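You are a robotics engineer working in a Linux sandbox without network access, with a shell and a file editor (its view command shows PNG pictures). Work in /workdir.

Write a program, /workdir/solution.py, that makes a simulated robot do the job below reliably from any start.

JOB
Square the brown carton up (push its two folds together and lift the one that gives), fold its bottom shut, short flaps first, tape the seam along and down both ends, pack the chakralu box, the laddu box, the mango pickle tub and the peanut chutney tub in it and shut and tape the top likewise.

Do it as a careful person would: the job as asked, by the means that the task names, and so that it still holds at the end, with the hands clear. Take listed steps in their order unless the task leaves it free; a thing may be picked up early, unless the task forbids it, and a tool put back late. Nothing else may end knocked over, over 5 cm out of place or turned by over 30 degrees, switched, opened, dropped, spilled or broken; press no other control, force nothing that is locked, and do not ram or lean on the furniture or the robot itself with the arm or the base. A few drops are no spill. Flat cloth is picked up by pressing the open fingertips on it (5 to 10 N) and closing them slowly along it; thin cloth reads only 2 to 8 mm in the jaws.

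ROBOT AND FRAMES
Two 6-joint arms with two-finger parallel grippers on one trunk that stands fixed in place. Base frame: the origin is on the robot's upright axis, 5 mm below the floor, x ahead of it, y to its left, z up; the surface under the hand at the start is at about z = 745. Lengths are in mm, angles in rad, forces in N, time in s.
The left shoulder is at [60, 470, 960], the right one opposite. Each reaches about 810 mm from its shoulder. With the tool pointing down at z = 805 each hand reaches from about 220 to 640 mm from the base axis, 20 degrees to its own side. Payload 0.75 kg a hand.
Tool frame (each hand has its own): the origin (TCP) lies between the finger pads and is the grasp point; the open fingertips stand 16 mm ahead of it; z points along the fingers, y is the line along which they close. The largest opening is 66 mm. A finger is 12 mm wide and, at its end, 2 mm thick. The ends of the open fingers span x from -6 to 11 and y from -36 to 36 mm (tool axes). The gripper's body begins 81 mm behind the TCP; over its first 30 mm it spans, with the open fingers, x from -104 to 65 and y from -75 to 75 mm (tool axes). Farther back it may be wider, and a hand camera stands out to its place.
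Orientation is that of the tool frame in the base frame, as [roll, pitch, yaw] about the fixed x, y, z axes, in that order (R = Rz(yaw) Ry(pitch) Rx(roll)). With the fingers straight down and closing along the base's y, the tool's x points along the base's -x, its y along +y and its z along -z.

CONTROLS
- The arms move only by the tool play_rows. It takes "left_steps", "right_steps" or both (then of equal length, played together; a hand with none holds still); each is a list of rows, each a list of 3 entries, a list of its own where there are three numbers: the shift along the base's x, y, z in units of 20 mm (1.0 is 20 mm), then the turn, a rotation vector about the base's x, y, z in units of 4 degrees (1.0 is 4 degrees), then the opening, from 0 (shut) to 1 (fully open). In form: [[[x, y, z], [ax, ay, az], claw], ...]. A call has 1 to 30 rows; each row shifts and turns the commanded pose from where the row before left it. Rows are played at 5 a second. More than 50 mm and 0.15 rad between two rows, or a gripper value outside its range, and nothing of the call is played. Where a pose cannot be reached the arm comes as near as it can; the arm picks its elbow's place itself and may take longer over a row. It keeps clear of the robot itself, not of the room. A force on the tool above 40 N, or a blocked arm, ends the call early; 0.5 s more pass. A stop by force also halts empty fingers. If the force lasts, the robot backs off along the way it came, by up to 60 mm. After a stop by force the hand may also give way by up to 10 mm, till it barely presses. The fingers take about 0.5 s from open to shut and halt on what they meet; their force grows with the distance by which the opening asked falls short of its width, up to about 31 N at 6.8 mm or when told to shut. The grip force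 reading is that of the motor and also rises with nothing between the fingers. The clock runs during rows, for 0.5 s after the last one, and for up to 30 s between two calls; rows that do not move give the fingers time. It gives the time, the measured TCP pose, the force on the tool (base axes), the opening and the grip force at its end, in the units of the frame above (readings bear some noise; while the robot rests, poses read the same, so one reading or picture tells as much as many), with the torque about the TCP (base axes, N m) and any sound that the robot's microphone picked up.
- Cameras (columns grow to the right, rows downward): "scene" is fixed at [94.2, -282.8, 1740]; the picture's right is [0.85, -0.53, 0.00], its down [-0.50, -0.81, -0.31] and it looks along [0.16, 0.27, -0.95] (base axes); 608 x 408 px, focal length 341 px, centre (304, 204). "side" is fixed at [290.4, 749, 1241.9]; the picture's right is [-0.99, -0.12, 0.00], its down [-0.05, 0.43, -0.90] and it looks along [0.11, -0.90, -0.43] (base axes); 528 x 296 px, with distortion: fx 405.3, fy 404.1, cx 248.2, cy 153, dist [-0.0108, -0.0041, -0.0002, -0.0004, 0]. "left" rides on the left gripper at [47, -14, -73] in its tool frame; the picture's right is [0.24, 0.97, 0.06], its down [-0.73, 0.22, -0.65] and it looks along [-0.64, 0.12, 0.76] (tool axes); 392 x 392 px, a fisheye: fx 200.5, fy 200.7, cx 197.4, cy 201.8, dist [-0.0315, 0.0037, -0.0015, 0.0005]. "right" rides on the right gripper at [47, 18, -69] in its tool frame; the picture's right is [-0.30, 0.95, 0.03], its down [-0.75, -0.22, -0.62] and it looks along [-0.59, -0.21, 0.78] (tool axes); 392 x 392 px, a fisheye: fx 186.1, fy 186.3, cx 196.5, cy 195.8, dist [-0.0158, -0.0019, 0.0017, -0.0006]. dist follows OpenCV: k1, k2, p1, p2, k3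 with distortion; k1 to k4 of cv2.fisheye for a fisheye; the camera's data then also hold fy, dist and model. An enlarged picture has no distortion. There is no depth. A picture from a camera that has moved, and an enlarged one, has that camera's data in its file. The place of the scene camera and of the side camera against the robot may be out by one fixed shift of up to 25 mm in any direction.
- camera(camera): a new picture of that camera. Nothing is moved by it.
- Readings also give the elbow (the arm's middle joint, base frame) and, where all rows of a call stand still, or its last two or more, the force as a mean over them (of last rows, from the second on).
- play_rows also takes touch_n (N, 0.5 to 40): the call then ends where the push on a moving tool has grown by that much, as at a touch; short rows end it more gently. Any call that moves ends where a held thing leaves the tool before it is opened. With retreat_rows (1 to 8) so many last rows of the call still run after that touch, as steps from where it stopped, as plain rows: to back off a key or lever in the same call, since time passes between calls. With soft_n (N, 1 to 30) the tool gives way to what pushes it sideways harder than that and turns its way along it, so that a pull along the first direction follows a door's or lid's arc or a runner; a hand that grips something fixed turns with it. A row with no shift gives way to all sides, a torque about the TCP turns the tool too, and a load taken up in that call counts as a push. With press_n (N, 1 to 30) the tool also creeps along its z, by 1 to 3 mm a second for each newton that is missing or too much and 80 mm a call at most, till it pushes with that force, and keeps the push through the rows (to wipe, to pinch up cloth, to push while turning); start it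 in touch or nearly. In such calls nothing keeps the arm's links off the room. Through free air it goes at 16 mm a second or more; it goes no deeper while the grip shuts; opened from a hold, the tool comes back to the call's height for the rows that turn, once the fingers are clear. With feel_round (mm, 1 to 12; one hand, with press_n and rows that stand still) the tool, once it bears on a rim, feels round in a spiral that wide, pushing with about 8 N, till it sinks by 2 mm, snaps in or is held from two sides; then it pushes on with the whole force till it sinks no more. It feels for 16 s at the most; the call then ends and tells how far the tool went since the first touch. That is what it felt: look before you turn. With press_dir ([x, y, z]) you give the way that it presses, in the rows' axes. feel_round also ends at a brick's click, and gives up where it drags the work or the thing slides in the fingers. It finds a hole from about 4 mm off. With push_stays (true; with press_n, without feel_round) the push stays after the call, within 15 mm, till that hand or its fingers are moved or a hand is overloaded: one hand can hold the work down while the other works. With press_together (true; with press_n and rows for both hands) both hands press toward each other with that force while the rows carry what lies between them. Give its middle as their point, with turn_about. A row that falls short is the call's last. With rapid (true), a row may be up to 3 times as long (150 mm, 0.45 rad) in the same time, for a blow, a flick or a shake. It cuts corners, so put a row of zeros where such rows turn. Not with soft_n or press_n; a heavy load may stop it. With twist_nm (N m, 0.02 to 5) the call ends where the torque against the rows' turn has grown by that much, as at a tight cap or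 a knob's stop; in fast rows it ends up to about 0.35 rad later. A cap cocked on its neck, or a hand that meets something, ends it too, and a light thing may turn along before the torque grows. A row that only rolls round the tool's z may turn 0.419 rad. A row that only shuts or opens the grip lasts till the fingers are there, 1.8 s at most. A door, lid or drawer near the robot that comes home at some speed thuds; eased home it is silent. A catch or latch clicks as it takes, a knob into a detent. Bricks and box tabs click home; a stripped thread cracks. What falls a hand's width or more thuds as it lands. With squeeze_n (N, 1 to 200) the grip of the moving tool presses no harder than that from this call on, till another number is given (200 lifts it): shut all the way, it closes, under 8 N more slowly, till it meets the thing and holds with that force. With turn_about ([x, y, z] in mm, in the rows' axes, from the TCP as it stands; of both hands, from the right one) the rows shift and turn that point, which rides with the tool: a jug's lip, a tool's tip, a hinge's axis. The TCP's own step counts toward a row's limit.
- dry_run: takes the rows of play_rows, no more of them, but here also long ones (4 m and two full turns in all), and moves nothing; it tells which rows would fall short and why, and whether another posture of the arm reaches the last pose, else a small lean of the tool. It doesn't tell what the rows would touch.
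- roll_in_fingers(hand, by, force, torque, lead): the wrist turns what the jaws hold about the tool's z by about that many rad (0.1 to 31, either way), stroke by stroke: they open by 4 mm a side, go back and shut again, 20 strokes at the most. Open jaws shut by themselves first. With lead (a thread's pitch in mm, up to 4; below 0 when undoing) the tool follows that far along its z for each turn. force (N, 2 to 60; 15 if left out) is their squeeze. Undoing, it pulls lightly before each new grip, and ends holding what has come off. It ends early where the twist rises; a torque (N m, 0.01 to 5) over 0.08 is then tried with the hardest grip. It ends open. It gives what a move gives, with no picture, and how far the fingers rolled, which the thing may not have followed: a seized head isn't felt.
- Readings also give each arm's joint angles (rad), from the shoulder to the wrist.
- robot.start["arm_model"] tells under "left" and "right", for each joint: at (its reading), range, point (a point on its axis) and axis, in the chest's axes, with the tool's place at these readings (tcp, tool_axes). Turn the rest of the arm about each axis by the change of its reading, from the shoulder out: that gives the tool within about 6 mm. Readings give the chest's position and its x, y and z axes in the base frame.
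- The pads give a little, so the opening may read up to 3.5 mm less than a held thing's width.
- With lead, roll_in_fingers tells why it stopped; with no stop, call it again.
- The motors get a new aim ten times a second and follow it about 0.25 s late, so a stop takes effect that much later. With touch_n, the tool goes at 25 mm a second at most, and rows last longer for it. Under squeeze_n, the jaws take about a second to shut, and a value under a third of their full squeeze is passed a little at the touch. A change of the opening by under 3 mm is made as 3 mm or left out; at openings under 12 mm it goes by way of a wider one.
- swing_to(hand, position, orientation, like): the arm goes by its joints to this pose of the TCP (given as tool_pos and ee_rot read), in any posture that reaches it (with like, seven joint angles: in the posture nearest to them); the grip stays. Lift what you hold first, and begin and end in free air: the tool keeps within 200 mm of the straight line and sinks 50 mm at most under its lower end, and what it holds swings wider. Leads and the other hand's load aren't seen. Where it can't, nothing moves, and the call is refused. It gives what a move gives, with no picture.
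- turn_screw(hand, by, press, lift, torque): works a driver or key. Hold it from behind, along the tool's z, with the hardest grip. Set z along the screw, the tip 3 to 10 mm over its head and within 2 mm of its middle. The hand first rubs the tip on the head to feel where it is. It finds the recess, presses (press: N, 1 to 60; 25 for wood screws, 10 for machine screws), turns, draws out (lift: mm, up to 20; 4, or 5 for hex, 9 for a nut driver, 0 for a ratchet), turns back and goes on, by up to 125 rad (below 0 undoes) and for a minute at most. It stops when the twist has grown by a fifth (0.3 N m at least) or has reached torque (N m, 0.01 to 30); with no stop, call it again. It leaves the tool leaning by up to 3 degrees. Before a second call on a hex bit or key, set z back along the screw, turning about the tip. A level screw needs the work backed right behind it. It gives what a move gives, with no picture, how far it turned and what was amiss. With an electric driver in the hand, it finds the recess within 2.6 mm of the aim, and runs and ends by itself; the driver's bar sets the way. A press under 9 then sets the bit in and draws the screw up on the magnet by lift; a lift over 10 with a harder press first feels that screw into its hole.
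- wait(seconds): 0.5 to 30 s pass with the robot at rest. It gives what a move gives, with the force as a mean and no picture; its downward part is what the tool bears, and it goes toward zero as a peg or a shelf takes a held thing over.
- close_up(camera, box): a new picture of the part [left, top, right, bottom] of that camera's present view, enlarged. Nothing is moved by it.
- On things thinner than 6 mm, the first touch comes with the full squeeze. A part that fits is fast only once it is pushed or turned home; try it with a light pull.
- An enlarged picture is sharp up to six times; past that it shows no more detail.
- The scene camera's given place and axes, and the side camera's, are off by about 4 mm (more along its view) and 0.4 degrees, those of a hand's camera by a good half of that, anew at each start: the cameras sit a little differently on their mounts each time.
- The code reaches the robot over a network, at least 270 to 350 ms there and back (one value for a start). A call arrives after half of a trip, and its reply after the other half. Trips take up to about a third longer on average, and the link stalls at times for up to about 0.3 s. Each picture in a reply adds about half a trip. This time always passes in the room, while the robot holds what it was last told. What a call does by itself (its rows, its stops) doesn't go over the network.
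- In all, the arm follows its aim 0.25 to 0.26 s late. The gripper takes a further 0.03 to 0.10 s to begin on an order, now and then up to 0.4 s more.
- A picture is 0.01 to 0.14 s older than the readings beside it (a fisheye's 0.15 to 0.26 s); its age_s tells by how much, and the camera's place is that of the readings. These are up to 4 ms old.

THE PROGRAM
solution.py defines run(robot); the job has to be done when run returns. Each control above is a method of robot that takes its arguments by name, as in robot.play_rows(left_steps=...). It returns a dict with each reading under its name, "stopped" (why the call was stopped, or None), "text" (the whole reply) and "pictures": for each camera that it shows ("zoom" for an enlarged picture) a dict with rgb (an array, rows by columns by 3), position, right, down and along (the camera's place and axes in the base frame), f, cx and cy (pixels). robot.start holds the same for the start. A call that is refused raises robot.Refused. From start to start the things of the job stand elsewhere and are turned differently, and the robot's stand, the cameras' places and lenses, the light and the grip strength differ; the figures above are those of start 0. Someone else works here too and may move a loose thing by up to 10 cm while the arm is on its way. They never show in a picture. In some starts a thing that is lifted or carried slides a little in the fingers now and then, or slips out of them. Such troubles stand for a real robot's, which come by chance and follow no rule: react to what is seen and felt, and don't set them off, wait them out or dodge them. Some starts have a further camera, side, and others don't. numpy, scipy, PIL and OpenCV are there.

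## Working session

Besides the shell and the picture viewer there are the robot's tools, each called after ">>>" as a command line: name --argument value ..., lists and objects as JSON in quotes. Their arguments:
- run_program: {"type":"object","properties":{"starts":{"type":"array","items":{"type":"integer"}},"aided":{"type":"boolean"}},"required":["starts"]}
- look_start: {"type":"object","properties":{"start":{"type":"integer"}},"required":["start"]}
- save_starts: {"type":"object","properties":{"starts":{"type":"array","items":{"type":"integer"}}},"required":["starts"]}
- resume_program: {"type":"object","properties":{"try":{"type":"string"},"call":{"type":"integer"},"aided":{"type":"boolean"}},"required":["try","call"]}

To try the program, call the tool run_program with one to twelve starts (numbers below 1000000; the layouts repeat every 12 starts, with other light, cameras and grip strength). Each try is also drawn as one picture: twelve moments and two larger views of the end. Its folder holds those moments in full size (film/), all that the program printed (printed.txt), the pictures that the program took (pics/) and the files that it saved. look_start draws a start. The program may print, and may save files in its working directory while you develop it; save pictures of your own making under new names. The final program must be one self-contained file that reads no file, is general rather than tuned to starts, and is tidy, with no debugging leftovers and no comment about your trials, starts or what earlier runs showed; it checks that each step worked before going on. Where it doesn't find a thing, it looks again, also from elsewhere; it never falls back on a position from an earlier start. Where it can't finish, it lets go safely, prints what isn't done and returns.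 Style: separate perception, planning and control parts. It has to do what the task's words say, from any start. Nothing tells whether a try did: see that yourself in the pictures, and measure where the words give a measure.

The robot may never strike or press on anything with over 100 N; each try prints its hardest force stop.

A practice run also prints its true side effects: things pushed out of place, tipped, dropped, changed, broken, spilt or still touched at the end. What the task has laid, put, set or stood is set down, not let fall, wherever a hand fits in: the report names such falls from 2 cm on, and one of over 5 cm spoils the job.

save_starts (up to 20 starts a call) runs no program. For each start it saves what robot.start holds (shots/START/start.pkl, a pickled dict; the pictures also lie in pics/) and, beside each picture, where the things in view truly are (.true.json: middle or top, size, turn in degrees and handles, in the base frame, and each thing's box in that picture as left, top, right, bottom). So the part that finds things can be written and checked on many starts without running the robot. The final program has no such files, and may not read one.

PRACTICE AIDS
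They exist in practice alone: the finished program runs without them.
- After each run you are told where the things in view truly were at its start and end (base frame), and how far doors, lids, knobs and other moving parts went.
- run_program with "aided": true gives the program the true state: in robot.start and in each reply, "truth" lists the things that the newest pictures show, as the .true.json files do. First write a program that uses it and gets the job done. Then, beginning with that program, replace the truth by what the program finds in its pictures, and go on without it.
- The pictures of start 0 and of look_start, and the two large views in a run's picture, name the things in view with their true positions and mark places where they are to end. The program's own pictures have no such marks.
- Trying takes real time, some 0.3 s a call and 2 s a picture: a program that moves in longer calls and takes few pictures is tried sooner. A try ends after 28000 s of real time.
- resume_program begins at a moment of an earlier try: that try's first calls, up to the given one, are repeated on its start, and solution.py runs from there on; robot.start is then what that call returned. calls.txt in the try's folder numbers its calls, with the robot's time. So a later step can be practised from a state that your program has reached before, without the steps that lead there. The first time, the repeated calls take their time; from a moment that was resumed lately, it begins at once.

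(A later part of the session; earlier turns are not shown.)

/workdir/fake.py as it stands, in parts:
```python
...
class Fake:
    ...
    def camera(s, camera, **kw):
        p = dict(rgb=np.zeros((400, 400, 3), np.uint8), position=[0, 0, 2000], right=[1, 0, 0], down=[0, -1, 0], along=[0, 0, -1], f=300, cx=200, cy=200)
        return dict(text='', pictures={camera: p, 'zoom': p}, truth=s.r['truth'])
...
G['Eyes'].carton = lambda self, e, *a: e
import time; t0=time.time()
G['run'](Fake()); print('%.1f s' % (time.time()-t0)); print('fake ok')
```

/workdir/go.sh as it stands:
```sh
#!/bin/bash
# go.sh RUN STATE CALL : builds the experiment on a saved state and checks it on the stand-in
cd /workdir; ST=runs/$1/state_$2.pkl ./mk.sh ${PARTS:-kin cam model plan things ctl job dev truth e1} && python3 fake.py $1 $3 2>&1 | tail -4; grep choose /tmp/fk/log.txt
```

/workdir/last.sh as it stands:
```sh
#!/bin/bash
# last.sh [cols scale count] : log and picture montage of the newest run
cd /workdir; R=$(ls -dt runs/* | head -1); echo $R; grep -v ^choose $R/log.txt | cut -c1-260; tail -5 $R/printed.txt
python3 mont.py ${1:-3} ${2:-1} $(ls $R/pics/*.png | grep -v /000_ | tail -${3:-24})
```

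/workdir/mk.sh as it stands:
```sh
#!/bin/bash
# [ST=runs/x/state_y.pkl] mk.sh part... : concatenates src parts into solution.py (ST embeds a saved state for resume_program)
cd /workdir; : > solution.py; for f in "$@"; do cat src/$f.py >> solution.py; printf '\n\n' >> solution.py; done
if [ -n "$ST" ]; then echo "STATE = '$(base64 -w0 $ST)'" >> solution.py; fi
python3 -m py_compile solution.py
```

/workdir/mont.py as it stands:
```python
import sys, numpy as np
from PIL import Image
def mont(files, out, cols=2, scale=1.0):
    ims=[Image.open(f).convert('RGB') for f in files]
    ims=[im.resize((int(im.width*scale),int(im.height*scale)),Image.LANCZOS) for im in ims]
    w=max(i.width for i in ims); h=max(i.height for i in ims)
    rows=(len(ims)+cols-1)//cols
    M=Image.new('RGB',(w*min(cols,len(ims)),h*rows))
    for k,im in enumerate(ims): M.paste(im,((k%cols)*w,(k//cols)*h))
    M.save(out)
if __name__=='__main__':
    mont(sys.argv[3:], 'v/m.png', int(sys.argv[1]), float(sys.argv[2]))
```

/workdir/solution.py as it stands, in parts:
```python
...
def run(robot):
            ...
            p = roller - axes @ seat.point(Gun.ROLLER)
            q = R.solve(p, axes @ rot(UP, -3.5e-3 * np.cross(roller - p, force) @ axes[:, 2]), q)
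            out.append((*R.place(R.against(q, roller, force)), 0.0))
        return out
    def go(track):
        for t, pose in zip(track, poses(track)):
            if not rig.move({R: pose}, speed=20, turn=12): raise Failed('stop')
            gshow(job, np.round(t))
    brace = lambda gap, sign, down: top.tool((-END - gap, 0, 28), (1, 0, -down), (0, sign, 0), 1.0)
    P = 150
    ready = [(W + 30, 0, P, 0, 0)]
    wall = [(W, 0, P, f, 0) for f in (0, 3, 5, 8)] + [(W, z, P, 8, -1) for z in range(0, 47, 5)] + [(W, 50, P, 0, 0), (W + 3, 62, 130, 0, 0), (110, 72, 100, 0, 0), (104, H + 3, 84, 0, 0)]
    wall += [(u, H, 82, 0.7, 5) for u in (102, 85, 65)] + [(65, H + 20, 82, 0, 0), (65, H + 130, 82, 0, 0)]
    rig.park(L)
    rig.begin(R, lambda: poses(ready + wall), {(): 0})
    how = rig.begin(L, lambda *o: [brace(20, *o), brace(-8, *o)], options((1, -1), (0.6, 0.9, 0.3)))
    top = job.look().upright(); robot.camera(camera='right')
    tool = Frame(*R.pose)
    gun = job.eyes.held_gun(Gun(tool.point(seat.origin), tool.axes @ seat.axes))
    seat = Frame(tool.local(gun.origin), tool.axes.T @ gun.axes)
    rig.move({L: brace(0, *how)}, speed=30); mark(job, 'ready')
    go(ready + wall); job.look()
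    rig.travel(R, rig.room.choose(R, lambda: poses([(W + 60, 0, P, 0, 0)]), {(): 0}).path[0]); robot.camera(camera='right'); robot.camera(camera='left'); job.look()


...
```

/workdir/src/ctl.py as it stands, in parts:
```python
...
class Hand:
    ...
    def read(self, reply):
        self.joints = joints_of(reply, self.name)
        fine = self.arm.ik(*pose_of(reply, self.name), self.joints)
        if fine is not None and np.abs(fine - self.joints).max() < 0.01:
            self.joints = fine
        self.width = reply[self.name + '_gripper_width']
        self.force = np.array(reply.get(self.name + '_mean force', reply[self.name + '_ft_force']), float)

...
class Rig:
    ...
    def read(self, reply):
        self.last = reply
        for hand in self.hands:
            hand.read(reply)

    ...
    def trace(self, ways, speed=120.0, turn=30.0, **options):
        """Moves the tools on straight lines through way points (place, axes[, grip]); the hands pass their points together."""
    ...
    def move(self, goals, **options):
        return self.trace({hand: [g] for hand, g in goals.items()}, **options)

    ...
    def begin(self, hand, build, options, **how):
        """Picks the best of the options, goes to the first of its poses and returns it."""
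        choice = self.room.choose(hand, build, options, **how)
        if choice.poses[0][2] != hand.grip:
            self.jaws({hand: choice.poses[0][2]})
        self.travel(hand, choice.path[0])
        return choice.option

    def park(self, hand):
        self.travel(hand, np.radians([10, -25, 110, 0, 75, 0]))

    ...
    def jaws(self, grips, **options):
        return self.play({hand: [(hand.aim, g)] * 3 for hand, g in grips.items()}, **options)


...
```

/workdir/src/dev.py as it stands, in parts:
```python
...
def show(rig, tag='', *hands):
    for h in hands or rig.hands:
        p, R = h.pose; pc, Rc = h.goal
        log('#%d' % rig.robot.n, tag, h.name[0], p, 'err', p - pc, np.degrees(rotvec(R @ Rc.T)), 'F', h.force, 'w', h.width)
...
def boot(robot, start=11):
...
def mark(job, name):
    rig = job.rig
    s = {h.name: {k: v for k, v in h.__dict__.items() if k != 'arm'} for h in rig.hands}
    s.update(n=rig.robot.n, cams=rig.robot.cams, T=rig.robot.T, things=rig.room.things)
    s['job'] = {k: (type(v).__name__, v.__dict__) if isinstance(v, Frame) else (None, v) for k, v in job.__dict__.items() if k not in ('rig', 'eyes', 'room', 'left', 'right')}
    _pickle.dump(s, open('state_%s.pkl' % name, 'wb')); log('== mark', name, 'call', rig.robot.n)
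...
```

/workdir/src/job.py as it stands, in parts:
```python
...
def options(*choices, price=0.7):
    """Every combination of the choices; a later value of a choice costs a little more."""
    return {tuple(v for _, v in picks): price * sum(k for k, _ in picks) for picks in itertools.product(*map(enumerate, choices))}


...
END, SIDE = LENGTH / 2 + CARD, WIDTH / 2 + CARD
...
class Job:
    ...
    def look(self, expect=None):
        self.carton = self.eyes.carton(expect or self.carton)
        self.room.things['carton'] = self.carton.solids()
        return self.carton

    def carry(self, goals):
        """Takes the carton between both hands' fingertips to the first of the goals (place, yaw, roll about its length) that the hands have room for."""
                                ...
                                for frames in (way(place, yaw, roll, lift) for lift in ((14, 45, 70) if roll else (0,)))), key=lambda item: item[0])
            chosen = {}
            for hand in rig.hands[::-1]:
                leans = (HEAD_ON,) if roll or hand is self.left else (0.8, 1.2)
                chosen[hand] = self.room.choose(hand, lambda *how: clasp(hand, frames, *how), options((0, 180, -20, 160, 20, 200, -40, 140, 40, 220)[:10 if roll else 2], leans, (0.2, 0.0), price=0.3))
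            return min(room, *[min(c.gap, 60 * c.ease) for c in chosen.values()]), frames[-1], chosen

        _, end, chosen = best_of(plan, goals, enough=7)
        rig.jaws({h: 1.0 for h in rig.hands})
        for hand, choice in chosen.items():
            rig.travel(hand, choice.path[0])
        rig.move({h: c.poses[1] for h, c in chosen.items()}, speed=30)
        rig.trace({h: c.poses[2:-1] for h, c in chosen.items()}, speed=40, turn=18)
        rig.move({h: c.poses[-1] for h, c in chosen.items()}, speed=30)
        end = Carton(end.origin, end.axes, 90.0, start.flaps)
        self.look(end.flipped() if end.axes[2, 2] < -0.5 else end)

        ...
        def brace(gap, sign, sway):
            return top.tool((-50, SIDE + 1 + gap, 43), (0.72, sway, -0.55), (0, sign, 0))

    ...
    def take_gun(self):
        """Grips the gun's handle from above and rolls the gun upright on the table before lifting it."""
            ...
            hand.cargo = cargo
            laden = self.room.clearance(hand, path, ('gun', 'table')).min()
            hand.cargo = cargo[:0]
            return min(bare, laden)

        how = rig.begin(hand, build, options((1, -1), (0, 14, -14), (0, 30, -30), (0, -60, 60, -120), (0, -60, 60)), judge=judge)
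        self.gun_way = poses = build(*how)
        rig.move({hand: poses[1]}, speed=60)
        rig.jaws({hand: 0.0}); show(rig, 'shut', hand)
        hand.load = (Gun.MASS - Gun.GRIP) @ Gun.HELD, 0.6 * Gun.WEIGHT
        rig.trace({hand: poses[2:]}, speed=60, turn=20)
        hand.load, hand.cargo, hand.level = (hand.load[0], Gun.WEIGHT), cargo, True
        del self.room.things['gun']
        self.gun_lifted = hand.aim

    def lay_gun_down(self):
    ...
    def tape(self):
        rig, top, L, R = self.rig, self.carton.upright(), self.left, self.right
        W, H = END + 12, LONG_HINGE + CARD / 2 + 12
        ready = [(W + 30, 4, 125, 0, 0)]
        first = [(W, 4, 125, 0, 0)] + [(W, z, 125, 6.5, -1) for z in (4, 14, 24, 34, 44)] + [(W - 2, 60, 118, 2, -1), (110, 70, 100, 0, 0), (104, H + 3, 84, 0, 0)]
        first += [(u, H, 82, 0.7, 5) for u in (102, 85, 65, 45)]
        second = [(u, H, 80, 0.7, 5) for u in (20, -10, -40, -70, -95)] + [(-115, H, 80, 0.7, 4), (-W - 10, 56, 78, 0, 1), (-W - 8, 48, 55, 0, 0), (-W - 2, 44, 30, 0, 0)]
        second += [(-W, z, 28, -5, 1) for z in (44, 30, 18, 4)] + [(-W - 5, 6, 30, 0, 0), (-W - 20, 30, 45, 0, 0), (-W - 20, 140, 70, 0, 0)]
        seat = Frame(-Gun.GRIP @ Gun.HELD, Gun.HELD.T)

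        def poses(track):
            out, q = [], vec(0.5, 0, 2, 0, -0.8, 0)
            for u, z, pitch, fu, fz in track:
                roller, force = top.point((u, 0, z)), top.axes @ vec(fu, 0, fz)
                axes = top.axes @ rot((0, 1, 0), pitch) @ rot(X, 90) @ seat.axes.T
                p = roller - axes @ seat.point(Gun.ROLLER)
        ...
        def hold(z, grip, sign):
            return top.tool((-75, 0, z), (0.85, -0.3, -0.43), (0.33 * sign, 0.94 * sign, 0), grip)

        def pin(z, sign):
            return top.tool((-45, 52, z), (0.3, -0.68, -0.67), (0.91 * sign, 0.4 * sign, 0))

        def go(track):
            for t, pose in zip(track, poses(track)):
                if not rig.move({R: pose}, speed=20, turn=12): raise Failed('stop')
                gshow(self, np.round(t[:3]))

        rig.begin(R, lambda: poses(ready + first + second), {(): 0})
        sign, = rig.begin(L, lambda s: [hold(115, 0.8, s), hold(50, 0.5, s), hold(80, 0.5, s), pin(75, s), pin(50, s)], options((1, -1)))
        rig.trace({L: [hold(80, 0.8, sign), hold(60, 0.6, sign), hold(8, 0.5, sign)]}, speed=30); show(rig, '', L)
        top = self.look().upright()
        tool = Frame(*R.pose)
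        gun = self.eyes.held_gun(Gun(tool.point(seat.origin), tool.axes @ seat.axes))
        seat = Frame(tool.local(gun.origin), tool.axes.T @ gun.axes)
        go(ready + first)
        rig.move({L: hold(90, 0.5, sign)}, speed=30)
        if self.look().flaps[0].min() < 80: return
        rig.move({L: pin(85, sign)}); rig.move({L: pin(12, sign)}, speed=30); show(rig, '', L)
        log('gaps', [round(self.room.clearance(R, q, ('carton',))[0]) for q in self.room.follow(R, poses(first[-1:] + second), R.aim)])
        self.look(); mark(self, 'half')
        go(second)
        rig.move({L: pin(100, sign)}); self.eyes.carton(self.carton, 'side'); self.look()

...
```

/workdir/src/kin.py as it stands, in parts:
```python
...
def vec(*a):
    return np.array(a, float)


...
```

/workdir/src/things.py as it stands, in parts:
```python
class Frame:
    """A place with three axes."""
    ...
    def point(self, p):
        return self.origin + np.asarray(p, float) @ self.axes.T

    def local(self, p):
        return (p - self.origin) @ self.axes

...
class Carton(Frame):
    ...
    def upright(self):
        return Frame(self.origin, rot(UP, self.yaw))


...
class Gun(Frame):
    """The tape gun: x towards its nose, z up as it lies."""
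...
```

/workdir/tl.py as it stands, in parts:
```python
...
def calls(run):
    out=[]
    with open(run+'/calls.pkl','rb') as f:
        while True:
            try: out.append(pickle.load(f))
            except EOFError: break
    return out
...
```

View /workdir/v/m.png

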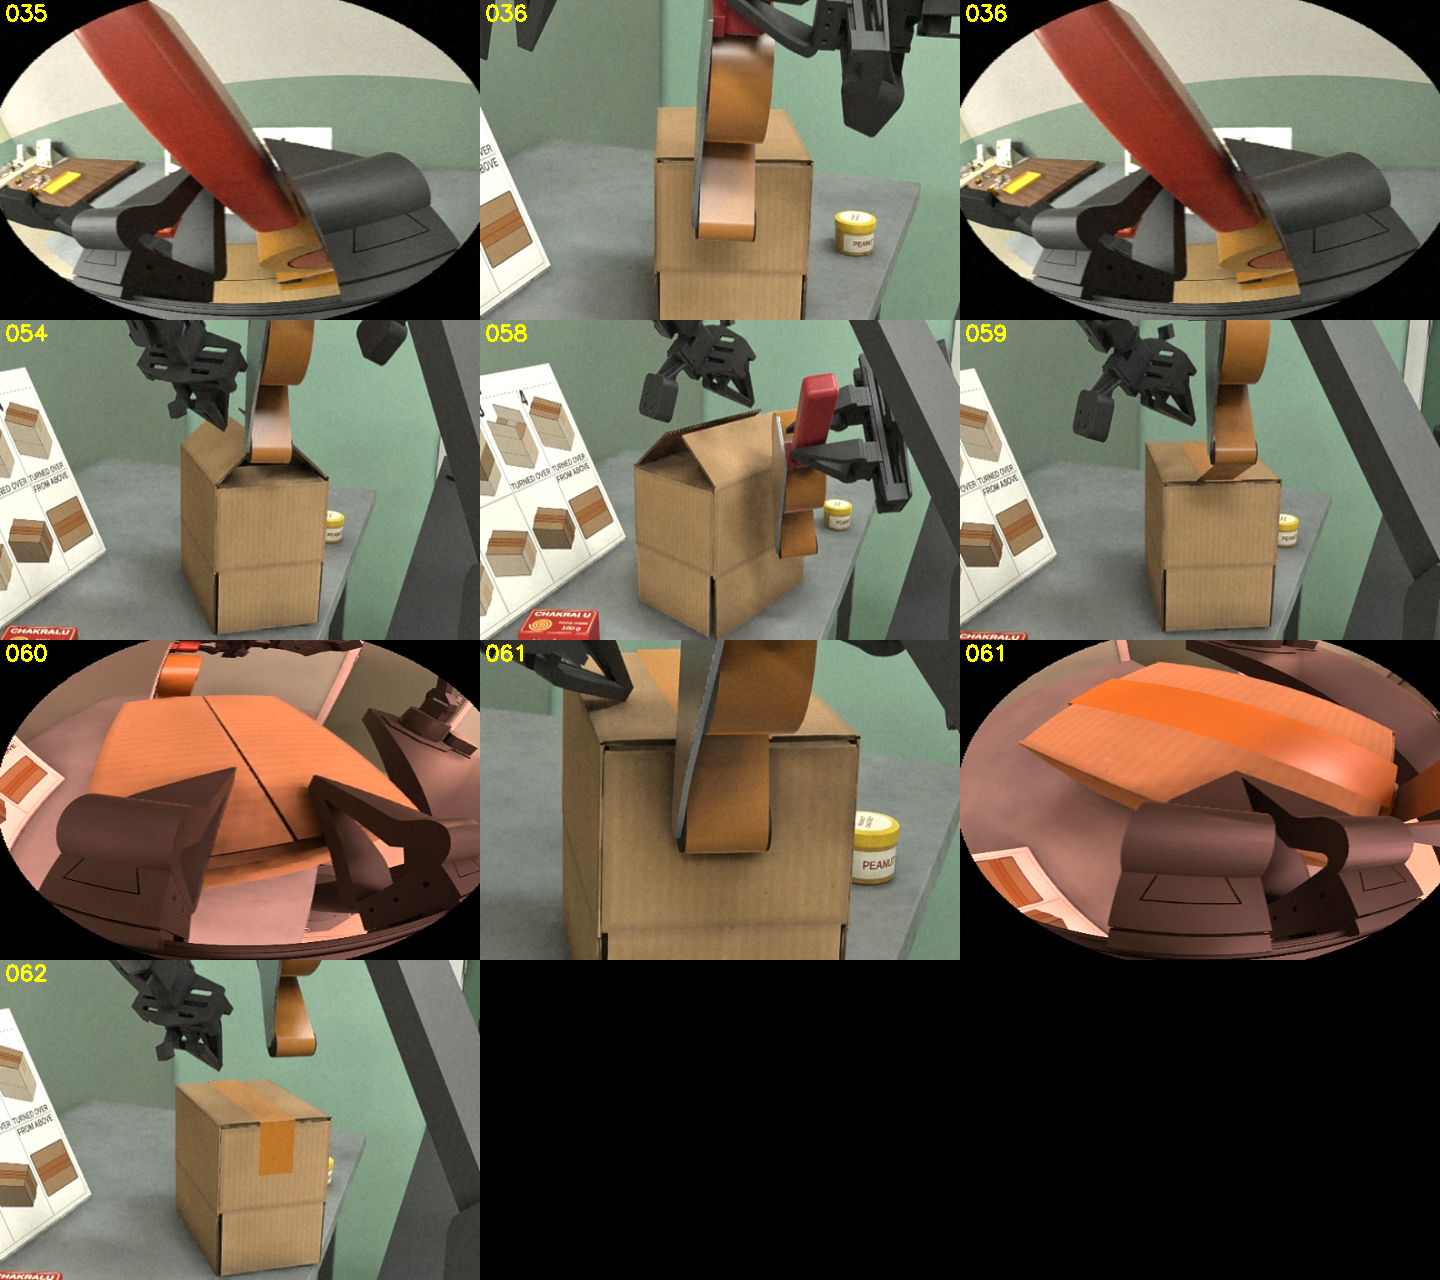

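```bash
cd /workdir
python3 - <<'E'
s=open('src/job.py').read()
a=s.index("        ready = [(W + 30, 4, 125"); b=s.index("        first += [(u, H, 82")
s=s[:a]+'''        ready = [(W + 30, 5, 158, 0, 0)]
        wall = [(W, 5, 158, 0, 0), (W, 5, 158, 6, 0)] + [(W, z, 158 + z / 6, 6, -2) for z in (8, 20, 32, 46)] + [(W, 46, 165, 0, 0)]
        first = [(W + 3, 60, 140, 0, 0), (114, 72, 105, 0, 0), (104, H + 3, 84, 0, 0)]
'''+s[b:]
a=s.index("        rig.begin(R, lambda: poses(ready + first + second)"); b=s.index("        rig.move({L: hold(90, 0.5, sign)}, speed=30)")
s=s[:a]+'''        brace = lambda gap, sign, down: top.tool((-END - gap, 0, 28), (1, 0, -down), (0, sign, 0), 1.0)
        rig.begin(R, lambda: poses(ready + wall + first + second), {(): 0})
        how = rig.begin(L, lambda *o: [brace(20, *o), brace(-5, *o)], options((1, -1), (0.6, 0.9, 0.3)))
        top = self.look().upright()
        tool = Frame(*R.pose)
        gun = self.eyes.held_gun(Gun(tool.point(seat.origin), tool.axes @ seat.axes))
        seat = Frame(tool.local(gun.origin), tool.axes.T @ gun.axes)
        mark(self, 'ready')
        rig.move({L: brace(3, *how)}, speed=30)
        go(ready + wall)
        rig.move({L: brace(20, *how)}, speed=30); top = self.look().upright()
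        sign, = rig.begin(L, lambda s: [hold(115, 0.8, s), hold(50, 0.5, s), hold(80, 0.5, s), pin(75, s), pin(50, s)], options((1, -1)))
        rig.trace({L: [hold(80, 0.8, sign), hold(60, 0.6, sign), hold(20, 0.5, sign)]}, speed=30); show(rig, '', L)
        top = self.look().upright()
        go(first)
'''+s[b:]
s=s.replace("        rig.jaws({h: 1.0 for h in rig.hands})\n        for hand, choice in chosen.items():\n","        for hand, choice in chosen.items():\n            if hand.grip < 1: rig.park(hand); rig.jaws({hand: 1.0})\n")
open('src/job.py','w').write(s)
s=open('fake.py').read()
s=s.replace("import time; t0","G['Eyes'].held_gun = lambda self, e: e\nimport time; t0")
open('fake.py','w').write(s)
E
cat > src/e1.py <<'E'
def walls(job):
    rig = job.rig; top = job.look().upright()
    for h in rig.hands:
        s = -h.arm.side
        rig.begin(h, lambda sign, d: [top.tool((s * (END + 50), 0, 40), (-s, 0, -d), (0, sign, 0), 1.0)], options((1, -1), (0.8, 1.2))); rig.robot.camera(camera=h.name)
    for h in rig.hands: rig.park(h)
def run(robot):
    robot, rig, job = boot(robot)
    job.carry([(vec(405, -60), -50, 0)]); mark(job, 'slid')
    rig.park(job.right)
    job.take_gun(); mark(job, 'armed')
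    job.tape(); mark(job, 'taped')
    job.lay_gun_down(); walls(job)
    job.look(); mark(job, 'done')
E
./go.sh 068_start11 tent 377 | tail -22
```

```text
3.3 s
fake ok
choose right (180, 1.2, 0.2) gap 26 ease 0.27 [  21.   46.   72.   41.   75. -116.] [  21.   54.   55.   37.   87. -117.] 
choose left (0, 0.24, 0.2) gap -6 ease 0.35 [ 53.  37. 133.  -6. -67.   1.] [ 64.  38. 130.  15. -65.  -3.] ([('base', -6, 9, 44)], 10)
choose right (-1, -14, 30, -60, -60) gap 13 ease 0.31 [   2.   20.  111.    5.   56. -151.] [  27.   36.  116.  -61.  108. -134.] 
choose right () gap -22 ease 0.32 [  6.  52. 100. -29. -68.  81.] [ 78.  20.  93.  53. -46. -68.] ([('base', -7, 59, 35), ('table', -22, 4, 51)], 75)
choose left (1, 0.6) gap 19 ease 0.35 [ 63.  26. 127.  21. -33. -11.] [ 62.  28. 122.  21. -30. -12.] 
choose left (1,) gap 14 ease 0.35 [ 51.  21. 115. -42. -25.  31.] [  37.   48.   67. -127.  -66.   77.] 
choose left (1, 0.8) gap 23 ease 0.35 [ 64.  18. 130.  30. -22. -20.] [ 64.  18. 130.  30. -22. -20.] 
choose right (-1, 1.2) gap 47 ease 0.26 [  19.   55.   50.   37.   91. -116.] [  19.   55.   50.   37.   91. -116.] 
```

```bash
cd /workdir && python3 - <<'E'
s=open('src/job.py').read()
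a=s.index("        ready = [(W + 30, 5, 158"); b=s.index("        first = [(W + 3")
s=s[:a]+'''        ready = [(W + 30, 10, 143, 0, 0)]
        wall = [(W, 10, 143, 0, 0), (W, 10, 143, 5, 0)] + [(W, z, p, 5, -1.7) for z, p in ((13, 145), (24, 154), (35, 162), (47, 165))] + [(W, 47, 165, 0, 0)]
'''+s[b:]
s=s.replace("[(-W, z, 28, -5, 1) for z in (44, 30, 18, 4)] + [(-W - 5, 6, 30, 0, 0)","[(-W, z, 28, -5, 1.5) for z in (50, 38, 26, 14)] + [(-W - 5, 12, 30, 0, 0)")
open('src/job.py','w').write(s)
E
sed -i 's/vec(405, -60), -50, 0/vec(418, -52), -52, 0/' src/e1.py; ./go.sh 068_start11 tent 377 | tail -22
```

```text
3.1 s
fake ok
choose right (180, 1.2, 0.2) gap 26 ease 0.25 [  21.   46.   72.   41.   75. -116.] [  21.   56.   52.   38.   87. -114.] 
choose left (0, 0.24, 0.2) gap 1 ease 0.35 [ 53.  37. 133.  -6. -67.   1.] [ 59.  38. 131.   8. -65.  -2.] ([('base', 1, 8, 44)], 9)
choose right (-1, -14, 30, -60, -60) gap 13 ease 0.31 [   2.   20.  111.    5.   56. -151.] [  27.   36.  116.  -61.  108. -134.] 
choose right () gap 2 ease 0.31 [  8.  43. 105. -26. -66.  66.] [ 77.  23.  88.  55. -45. -71.] ([('base', 2, 59, 35)], 74)
choose left (1, 0.6) gap 19 ease 0.35 [ 58.  26. 128.  10. -33.  -5.] [ 58.  28. 122.  10. -30.  -6.] 
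choose left (1,) gap 14 ease 0.33 [ 48.  21. 114. -52. -28.  38.] [  35.   51.   61. -129.  -71.   77.] 
choose left (1, 0.8) gap 41 ease 0.35 [ 59.  18. 131.  15. -20. -10.] [ 59.  18. 131.  15. -20. -10.] 
choose right (-1, 1.2) gap 47 ease 0.22 [  19.   57.   47.   37.   91. -114.] [  19.   57.   47.   37.   91. -114.] 
```

>>> resume_program --try "068_start11" --call 377 --aided true

```text
start 11: the program ran to its end; ended at 1194 s after 68 calls; force stops 0; side effects: none; picture: runs/071_start11/film.png
truly, at the start (base frame, mm): brown carton middle [446.0, 51.0, 744.0], turned -79.0 degrees; chakralu box middle [569.0, 262.0, 762.0], turned -157.0 degrees; brown carton inside top [402.0, 43.0, 820.0], turned -79.0 degrees; laddu box middle [435.0, 315.0, 760.0], turned -155.0 degrees; mango pickle tub middle [531.0, -264.0, 761.0], turned -56.0 degrees; peanut chutney tub middle [350.0, -313.0, 761.0], turned -83.0 degrees; brown carton back bottom flap middle [386.0, -113.0, 753.0], turned to 0.0 degrees (shut 90.0, open 0.0); brown carton back wall middle [474.0, -96.0, 753.0], turned to 178.0 degrees (shut 90.0, open 0.0); brown carton left bottom flap middle [356.0, 70.0, 750.0], turned to 0.0 degrees (shut 90.0, open 0.0); brown carton front bottom flap middle [359.0, 35.0, 744.0], turned to 0.0 degrees (shut 90.0, open 0.0); brown carton left wall middle [440.0, 85.0, 750.0], turned to 2.0 degrees (shut 90.0, open 0.0); brown carton back top flap middle [561.0, -80.0, 753.0], turned to 0.0 degrees (shut 90.0, open 0.0); brown carton left top flap middle [523.0, 101.0, 750.0], turned to 0.0 degrees (shut 90.0, open 0.0); brown carton front top flap middle [533.0, 67.0, 744.0], turned to 0.0 degrees (shut 90.0, open 0.0);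 red tape gun middle [482.0, -432.0, 771.0], turned -3.0 degrees
truly, at the end (base frame, mm): brown carton middle [477.0, -12.0, 794.0], turned -52.0 degrees; peanut chutney tub middle [439.0, -37.0, 765.0], turned 157.0 degrees; red tape gun middle [474.0, -480.0, 791.0], turned -24.0 degrees; brown carton back top flap middle [380.0, -88.0, 868.0], turned to 53.0 degrees (shut 90.0, open 0.0); brown carton right top flap middle [462.0, -118.0, 843.0], turned to 87.2 degrees (shut 90.0, open 0.0); brown carton right wall middle [485.0, -148.0, 794.0], turned to 89.9 degrees (shut 90.0, open 0.0); brown carton back wall middle [356.0, -107.0, 794.0], turned to 90.1 degrees (shut 90.0, open 0.0)
truly, parts that move: brown carton back bottom flap turns from 90 (shut) to 0 (open) degrees: 0 at the start, 0 to 90 on the way, 90 at the end; brown carton back wall turns from 90 (shut) to 0 (open) degrees: 178 at the start, 90.1 to 178 on the way, 90.1 at the end; brown carton left bottom flap turns from 90 (shut) to 0 (open) degrees: 0 at the start, 0 to 89.7 on the way, 89.7 at the end; brown carton front bottom flap turns from 90 (shut) to 0 (open) degrees: 0 at the start, 0 to 90 on the way, 90 at the end; brown carton left wall turns from 90 (shut) to 0 (open) degrees: 2 at the start, 2 to 89.9 on the way, 89.9 at the end; brown carton back top flap turns from 90 (shut) to 0 (open) degrees: 0 at the start, 0 to 90.3 on the way, 53 at the end; brown carton left top flap turns from 90 (shut) to 0 (open) degrees: 0 at the start, 0 to 90 on the way, 87.2 at the end; brown carton front top flap turns from 90 (shut) to 0 (open) degrees: 0 at the start, 0 to 90.3 on the way, 53 at the end
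```

```bash
cd /workdir && ./last.sh 4 0.8 8 | cut -c1-150
```

```text
runs/071_start11
best_of (array([418., -52.]), -52, 0) 1
#387 carton [416.4 -59.3 794.2] az -52.0 up [-0.0, 0.0, 1.0] skew 90 [[53, 87, 52, 87], [90, 90, 90, 90]] n 12
== mark slid call 387
   gun [480.0, -445.0, 771.0] -16.0 0
#393 shut r [ 421.4 -445.2  760.6] err [ 0.1  1.2 -2.4] [0.1 0.2 0.6] F [2.6 0.2 4.4] w 24.1
== mark armed call 394
#400 carton [416.4 -59.3 794.2] az -52.0 up [-0.0, 0.0, 1.0] skew 90 [[53, 87, 52, 87], [90, 90, 90, 90]] n 12
== mark ready call 401
403 [156.  10. 143.] roller [155.3   5.1   7.9] inhand [ 15.   -2.8 -12.9] [ -5.  -14.1  -1.4] M -0.25 18.5 c [ 0.  76.9] -0.0 
404 [126.  10. 143.] roller [125.5   4.3   6.9] inhand [ 15.4  -3.1 -12.9] [ -5.5 -14.3  -1.5] M -0.31 18.9 c [ 0.  76.9] -0.0 
405 [126.  10. 143.] roller [125.8   3.6 -17.3] inhand [ 17.7  -5.3 -11.9] [ -4.4 -14.9 -11.3] M -0.52 22.6 c [ 0.  76.9] -0.0 
406 [126.  13. 145.] roller [125.3   8.2  -9.1] inhand [ 17.5  -5.9 -12.2] [ -4.4 -15.  -12.8] M -0.46 23.7 c [ 0.  76.9] -0.0 
407 [126.  24. 154.] roller [125.5   7.   -8.7] inhand [ 18.   -6.6 -12.2] [ -4.  -15.  -14.5] M -0.50 24.4 c [ 0.  76.9] -0.0 
408 [126.  35. 162.] roller [125.7   9.6   0.9] inhand [ 17.9  -6.9 -13. ] [ -4.3 -15.6 -15.1] M -0.44 24.4 c [ 0.  76.9] -0.0 
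409 [126.  47. 165.] roller [125.9   9.    2.9] inhand [ 17.5  -7.5 -12.9] [ -3.6 -15.8 -16.2] M -0.55 25.2 c [ 0.  76.9] -0.0 rip
410 [126.  47. 165.] roller [129.4  10.1   8.6] inhand [ 18.   -6.3 -12.5] [ -4.1 -15.9 -12.3] M -0.10 23.3 c [ 0.  76.9] -0.0 
#412 carton [416.5 -59.5 794.2] az -52.2 up [0.0, 0.0, 1.0] skew 90 [[53, 87, 52, 87], [90, 90, 90, 90]] n 12
#415  l [372.4  -1.3 859.2] err [  6.2 -13.7  35.8] [-4.2 -1.9  0.1] F [-5.   5.3 23.4] w 34.0
#416 carton [416.5 -59.5 794.2] az -52.2 up [-0.0, -0.0, 1.0] skew 90 [[90, 90, 90, 90], [90, 90, 90, 90]] n 12
417 [129.  60. 140.] roller [149.    9.7  25.6] inhand [ 19.2  -5.8 -11.7] [ -4.1 -16.  -12.3] M -0.13 23.3 c [-0.4 76.9] 0.2 
419 [114  72 105] roller [111.2  39.6  65.8] inhand [21.9 -0.3 -8.5] [  0.5 -22.9  -1.5] M -0.05 18.5 c [-0.4 76.9] 0.2 
420 [104.  67.  84.] roller [93.  46.3 67.2] inhand [21.8  0.9 -7.6] [  3.8 -23.2   1.3] M 0.08 18.5 c [-0.4 76.9] 0.2 
421 [102.  64.  82.] roller [89.9 46.1 66.3] inhand [20.9  1.1 -8. ] [  4.  -22.3   1.5] M -0.05 18.9 c [-0.4 76.9] 0.2 
#422 play_rows heard: snap
422 [85. 64. 82.] roller [68.7 60.3 66.9] inhand [18.9  2.1 -8.3] [  2.7 -27.3   1.7] M 0.07 18.9 c [-0.4 76.9] 0.2 snap
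423 [65. 64. 82.] roller [43.  98.3 58.7] inhand [19.6  2.3 -5.9] [  3.1 -40.8   3.9] M 0.08 18.9 c [-0.4 76.9] 0.2 
424 [45. 64. 82.] roller [ 24.  102.7  58.4] inhand [19.5  1.9 -5.3] [  7.6 -41.8   5. ] M 0.10 18.9 c [-0.4 76.9] 0.2 
#426 carton [416.5 -59.5 794.1] az -52.2 up [0.0, -0.0, 1.0] skew 90 [[60, 88, 61, 88], [90, 90, 90, 90]] n 12
== mark taped call 426
#430 play_rows stopped in row 25 (right hand): the held thing left the tool; the commanded pose is now the measured one
   gun [474.0, -480.0, 791.0] -24.0 90
#434 carton [416.5 -59.5 794.1] az -52.2 up [0.0, 0.0, 1.0] skew 90 [[59, 88, 60, 88], [90, 90, 90, 90]] n 12
#445 carton [416.5 -59.6 794.2] az -52.1 up [0.0, -0.0, 1.0] skew 90 [[53, 87, 53, 87], [90, 90, 90, 90]] n 5
== mark done call 445
```

View /workdir/v/m.png

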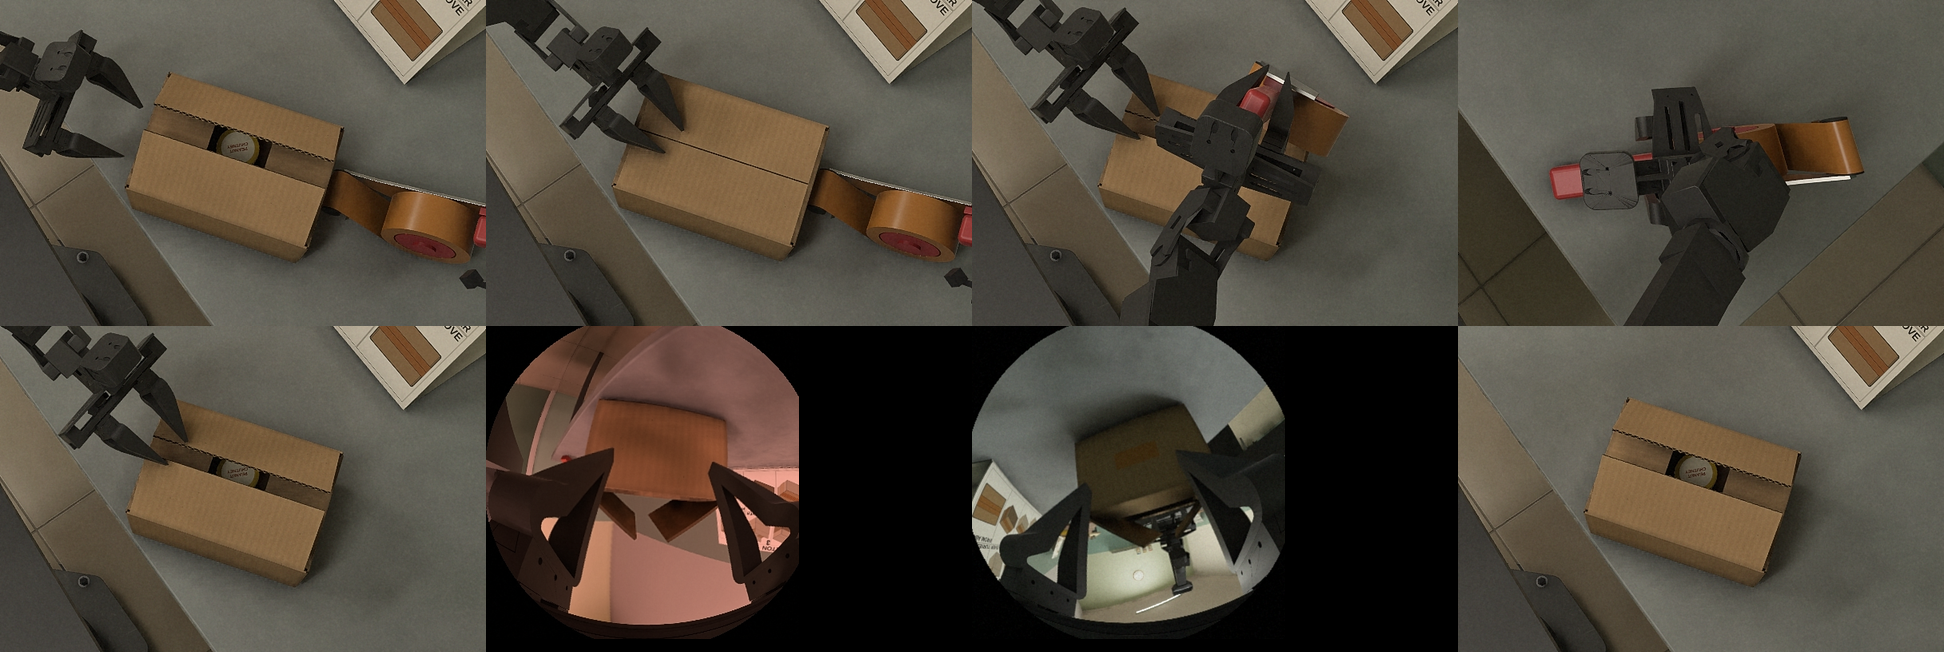

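```bash
cd /workdir && python3 - <<'E'
from tl import *
for r in ('062','071'):
    print(r,[(n,d['right_grasp_force']) for n,name,kw,d in calls(f'runs/{r}_start11') if 'right_grasp_force' in d][18:26])
E
sed -i "s/rig.jaws({hand: 0.0}); show(rig, 'shut', hand)/rig.jaws({hand: 0.0}, squeeze_n=200); show(rig, 'shut', hand)/" src/job.py
python3 - <<'E'
s=open('/workdir/src/e1.py').read()
s=s.replace("    job.carry([(vec(418, -52), -52, 0)]); mark(job, 'slid')\n","")
open('/workdir/src/e1.py','w').write(s)
E
./go.sh 071_start11 slid 387 | head -3
```

```text
062 [(105, 33.1), (106, 33.3), (107, 32.8), (108, 33.3), (109, 33.4), (110, 33.2), (113, 33.2), (114, 32.9)]
071 [(397, 7.3), (398, 9.0), (399, 9.0), (402, 9.7), (403, 9.2), (404, 10.0), (405, 11.3), (406, 11.7)]
2.8 s
fake ok
choose right (-1, -14, 30, -60, -60) gap 13 ease 0.31 [   2.   20.  111.    5.   56. -151.] [  27.   36.  116.  -61.  108. -134.] 
```

>>> resume_program --try "071_start11" --call 387 --aided true

```text
start 11: the program ran to its end; ended at 1251 s after 82 calls; force stops 0; side effects: none; picture: runs/072_start11/film.png
truly, at the start (base frame, mm): brown carton middle [446.0, 51.0, 744.0], turned -79.0 degrees; chakralu box middle [569.0, 262.0, 762.0], turned -157.0 degrees; brown carton inside top [402.0, 43.0, 820.0], turned -79.0 degrees; laddu box middle [435.0, 315.0, 760.0], turned -155.0 degrees; mango pickle tub middle [531.0, -264.0, 761.0], turned -56.0 degrees; peanut chutney tub middle [350.0, -313.0, 761.0], turned -83.0 degrees; brown carton back bottom flap middle [386.0, -113.0, 753.0], turned to 0.0 degrees (shut 90.0, open 0.0); brown carton back wall middle [474.0, -96.0, 753.0], turned to 178.0 degrees (shut 90.0, open 0.0); brown carton left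 bottom flap middle [356.0, 70.0, 750.0], turned to 0.0 degrees (shut 90.0, open 0.0); brown carton front bottom flap middle [359.0, 35.0, 744.0], turned to 0.0 degrees (shut 90.0, open 0.0); brown carton left wall middle [440.0, 85.0, 750.0], turned to 2.0 degrees (shut 90.0, open 0.0); brown carton back top flap middle [561.0, -80.0, 753.0], turned to 0.0 degrees (shut 90.0, open 0.0); brown carton left top flap middle [523.0, 101.0, 750.0], turned to 0.0 degrees (shut 90.0, open 0.0); brown carton front top flap middle [533.0, 67.0, 744.0], turned to 0.0 degrees (shut 90.0, open 0.0); red tape gun middle [482.0, -432.0, 771.0], turned -3.0 degrees
truly, at the end (base frame, mm): brown carton middle [476.0, -11.0, 794.0], turned -52.0 degrees; red tape gun middle [478.0, -461.0, 771.0], turned -30.0 degrees; brown carton right top flap middle [461.0, -117.0, 841.0], turned to 90.0 degrees (shut 90.0, open 0.0); brown carton back top flap middle [385.0, -82.0, 845.0], turned to 90.2 degrees (shut 90.0, open 0.0); brown carton right wall middle [484.0, -147.0, 794.0], turned to 89.9 degrees (shut 90.0, open 0.0); brown carton back wall middle [355.0, -106.0, 794.0], turned to 90.1 degrees (shut 90.0, open 0.0)
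truly, parts that move: brown carton back bottom flap turns from 90 (shut) to 0 (open) degrees: 0 at the start, 0 to 90 on the way, 90 at the end; brown carton back wall turns from 90 (shut) to 0 (open) degrees: 178 at the start, 90.1 to 178 on the way, 90.1 at the end; brown carton left bottom flap turns from 90 (shut) to 0 (open) degrees: 0 at the start, 0 to 89.7 on the way, 89.7 at the end; brown carton front bottom flap turns from 90 (shut) to 0 (open) degrees: 0 at the start, 0 to 90 on the way, 90 at the end; brown carton left wall turns from 90 (shut) to 0 (open) degrees: 2 at the start, 2 to 89.9 on the way, 89.9 at the end; brown carton back top flap turns from 90 (shut) to 0 (open) degrees: 0 at the start, 0 to 90.3 on the way, 90.2 at the end; brown carton left top flap turns from 90 (shut) to 0 (open) degrees: 0 at the start, 0 to 90.2 on the way, 90 at the end; brown carton front top flap turns from 90 (shut) to 0 (open) degrees: 0 at the start, 0 to 90.3 on the way, 90.3 at the end
```

```bash
cd /workdir && ./last.sh 4 0.8 8 | cut -c1-150
```

```text
runs/072_start11
   gun [480.0, -445.0, 771.0] -16.0 0
#393 shut r [ 420.8 -444.6  761.3] err [-0.5  1.8 -1.7] [0.2 0.1 0.7] F [1.  1.1 3.9] w 21.8
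== mark armed call 394
#400 carton [416.4 -59.3 794.2] az -52.0 up [-0.0, 0.0, 1.0] skew 90 [[53, 87, 52, 87], [90, 90, 90, 90]] n 12
== mark ready call 401
403 [156.  10. 143.] roller [154.9   0.9   8.9] inhand [ 4.6 -1.9 -6. ] [ 2.3 -5.6 -0.4] M -0.22 20.7 c [ 0.  76.9] -0.0 
404 [126.  10. 143.] roller [125.8  -2.4   8.7] inhand [ 4.7 -1.6 -5.4] [ 1.5 -4.6 -0.5] M -0.27 20.7 c [ 0.  76.9] -0.0 
405 [126.  10. 143.] roller [125.3  -3.3   2.4] inhand [ 5.6 -1.3 -5.8] [ 0.7 -5.5 -3.1] M -0.95 20.7 c [-0.6 76.1] -0.0 rip
406 [126.  13. 145.] roller [125.4  -2.6   7.7] inhand [ 6.  -2.1 -6.7] [-0.1 -5.  -4.6] M -1.07 21.1 c [-0.6 76.1] -0.0 
407 [126.  24. 154.] roller [125.6  -3.5  17.6] inhand [ 5.  -1.8 -6.2] [ 0.2 -5.1 -4.4] M -0.92 21.1 c [-0.6 76.1] -0.0 rip
408 [126.  35. 162.] roller [124.7  -2.2  27.4] inhand [ 5.3 -2.5 -6.4] [ 0.5 -5.4 -4.1] M -0.90 21.1 c [-0.6 76.1] -0.0 
409 [126.  47. 165.] roller [124.6  -1.3  38.6] inhand [ 5.1 -2.3 -6.8] [ 0.4 -5.6 -4.6] M -0.69 21.1 c [-0.6 76.1] -0.0 rip
410 [126.  47. 165.] roller [125.4  -3.1  31.2] inhand [ 5.4 -2.7 -7.2] [-0.1 -5.1 -4.8] M -0.29 21.1 c [-0.6 76.1] -0.0 
#412 carton [415.8 -59.  794.2] az -52.1 up [-0.0, -0.0, 1.0] skew 90 [[53, 87, 52, 87], [90, 90, 90, 90]] n 12
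#415  l [374.6   1.3 859.3] err [  9.1 -11.5  35.9] [-4.2 -2.1  0.6] F [-4.7  5.  23.5] w 34.0
#416 carton [415.8 -59.  794.2] az -52.1 up [0.0, 0.0, 1.0] skew 90 [[90, 90, 90, 90], [90, 90, 90, 90]] n 12
417 [129.  60. 140.] roller [133.7  -2.7  47.4] inhand [ 5.1 -1.9 -6. ] [-0.  -5.  -4.4] M -0.12 21.1 c [-0.  76.4] 0.1 
419 [114  72 105] roller [109.3   3.9  72.3] inhand [ 6.1  0.2 -4.1] [ 4.2 -6.  -0.4] M -0.05 20.0 c [-0.8 77. ] 0.1 
420 [104.  67.  84.] roller [97.4  1.1 66. ] inhand [ 6.3  0.6 -3.9] [ 2.2 -5.5 -0.5] M 0.10 20.0 c [-0.8 77. ] 0.1 
421 [102.  64.  82.] roller [95.6  0.8 63.9] inhand [ 6.2  0.9 -3.9] [ 1.6 -5.5 -0.4] M -0.02 20.0 c [-0.8 77. ] 0.1 rip
422 [85. 64. 82.] roller [83.9  0.5 64.4] inhand [ 5.7  0.5 -4. ] [ 1.1 -5.6 -0.6] M -0.28 20.0 c [-0.8 77. ] 0.1 rip
423 [65. 64. 82.] roller [59.2  1.3 63.9] inhand [ 6.3  1.1 -3.8] [ 1.5 -5.7 -0.1] M -0.14 20.0 c [-0.8 77. ] 0.1 rip
424 [45. 64. 82.] roller [38.7  2.3 63.9] inhand [ 6.4  0.9 -3.1] [ 4.  -5.4 -0.4] M -0.13 20.0 c [-0.8 77. ] 0.1 rip
#426 carton [415.5 -58.7 794.2] az -52.0 up [0.0, -0.0, 1.0] skew 90 [[90, 90, 90, 90], [90, 90, 90, 90]] n 12
#428  l [443.1   3.  862.8] err [  9.2 -14.4  44. ] [-4.6 -2.5  1.2] F [ 0.9 -0.7 24.8] w 0.0
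gaps [53, 53, 53, 48, 40, 34, 28, 23, 22, 20, 19, 19, 18, 17, 19, 21, 23, 26, 31, 37, 37, 38, 38, 39, 41, 35, 33, 21, 9, 17, 25, 44, 44, 44, 42, 41, 4
#429 carton [415.5 -58.7 794.2] az -52.0 up [0.0, 0.0, 1.0] skew 90 [[90, 90, 90, 90], [90, 90, 90, 90]] n 12
== mark half call 429
430 [20. 64. 80.] roller [15.2  1.9 63.7] inhand [ 6.3  1.3 -3.3] [ 2.2 -5.5 -0.8] M -0.15 20.0 c [-0.4 77.1] 0.0 rip, rip
431 [-10.  64.  80.] roller [-14.6   1.1  63.7] inhand [ 6.1  1.3 -3.7] [ 2.3 -5.5 -0.6] M -0.19 20.0 c [-0.4 77.1] 0.0 rip
432 [-40.  64.  80.] roller [-46.    1.5  63.7] inhand [ 6.3  1.9 -3.3] [ 2.3 -5.6 -0.6] M -0.20 20.0 c [-0.4 77.1] 0.0 rip
433 [-70.  64.  80.] roller [-75.9   0.7  63.7] inhand [ 6.2  1.8 -3.5] [ 2.2 -5.7 -0.6] M -0.22 20.0 c [-0.4 77.1] 0.0 rip
434 [-95.  64.  80.] roller [-100.9    1.2   63.7] inhand [ 6.4  1.6 -3.2] [ 2.3 -5.7 -0.5] M -0.27 20.0 c [-0.4 77.1] 0.0 rip
435 [-115.   64.   80.] roller [-125.5   -7.7   47.2] inhand [ 5.5  1.5 -3.1] [ 2.2 -5.6 -0.7] M 0.29 20.0 c [-0.4 77.1] 0.0 
436 [-136.   56.   78.] roller [-145.4   -3.8   52.3] inhand [ 6.  2. -3.] [ 1.8 -5.1  0.2] M 0.13 20.0 c [-0.4 77.1] 0.0 
437 [-134.   48.   55.] roller [-143.8   -1.2   46.1] inhand [ 6.   2.4 -3.4] [ 1.  -5.4 -0.3] M 0.24 20.0 c [-0.4 77.1] 0.0 
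438 [-128.   44.   30.] roller [-137.2   -0.8   38.7] inhand [ 4.8  2.6 -3.4] [ 1.6 -5.5  0.1] M 0.39 20.0 c [-0.4 77.1] 0.0 
439 [-126.   50.   28.] roller [-125.9   -3.6   38.1] inhand [ 4.9  3.3 -3.6] [ 1.5 -5.   0.4] M 0.93 20.0 c [-0.4 77.1] 0.0 rip
440 [-126.   38.   28.] roller [-126.9   -2.3   23.9] inhand [ 4.9  3.3 -3.1] [ 1.6 -5.3  1.1] M 0.88 20.0 c [-0.4 77.1] 0.0 rip
441 [-126.   26.   28.] roller [-125.9   -3.6   13.1] inhand [ 5.3  2.8 -3.3] [ 1.7 -5.   0.9] M 0.92 20.0 c [-0.4 77.1] 0.0 
442 [-126.   14.   28.] roller [-125.8   -2.3    1.9] inhand [ 4.7  2.9 -3.5] [ 1.6 -5.3  0.7] M 0.88 20.0 c [-0.4 77.1] 0.0 rip
443 [-131.   12.   30.] roller [-144.    -0.9    4.2] inhand [ 4.2  2.7 -3.6] [ 2.2 -5.1  1.6] M 0.38 20.0 c [-0.4 77.1] 0.0 
444 [-146.   30.   45.] roller [-157.7   -1.    24.4] inhand [ 5.4  2.5 -3.3] [ 2.1 -5.2  0.8] M 0.32 20.0 c [-0.4 77.1] 0.0 
#446 play_rows heard: snap
446 [-146.  140.   70.] roller [-159.3   -1.9  136.6] inhand [ 6.   2.9 -2.5] [ 1.4 -5.3  0.7] M 0.18 20.0 c [-0.4 77.1] 0.0 snap
#448 carton [415.5 -58.8 794.2] az -52.0 up [0.0, 0.0, 1.0] skew 90 [[90, 90, 90, 90], [90, 90, 90, 90]] n 12
#449 carton [415.5 -58.8 794.2] az -52.0 up [0.0, 0.0, 1.0] skew 90 [[90, 90, 90, 90], [90, 90, 90, 90]] n 12
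== mark taped call 449
   gun [478.0, -461.0, 771.0] -30.0 0
#458 carton [415.5 -58.8 794.2] az -52.0 up [0.0, 0.0, 1.0] skew 90 [[90, 90, 90, 90], [90, 90, 90, 90]] n 12
#469 carton [415.5 -58.5 794.2] az -52.1 up [0.0, -0.0, 1.0] skew 90 [[90, 90, 90, 90], [90, 90, 90, 90]] n 5
== mark done call 469
```

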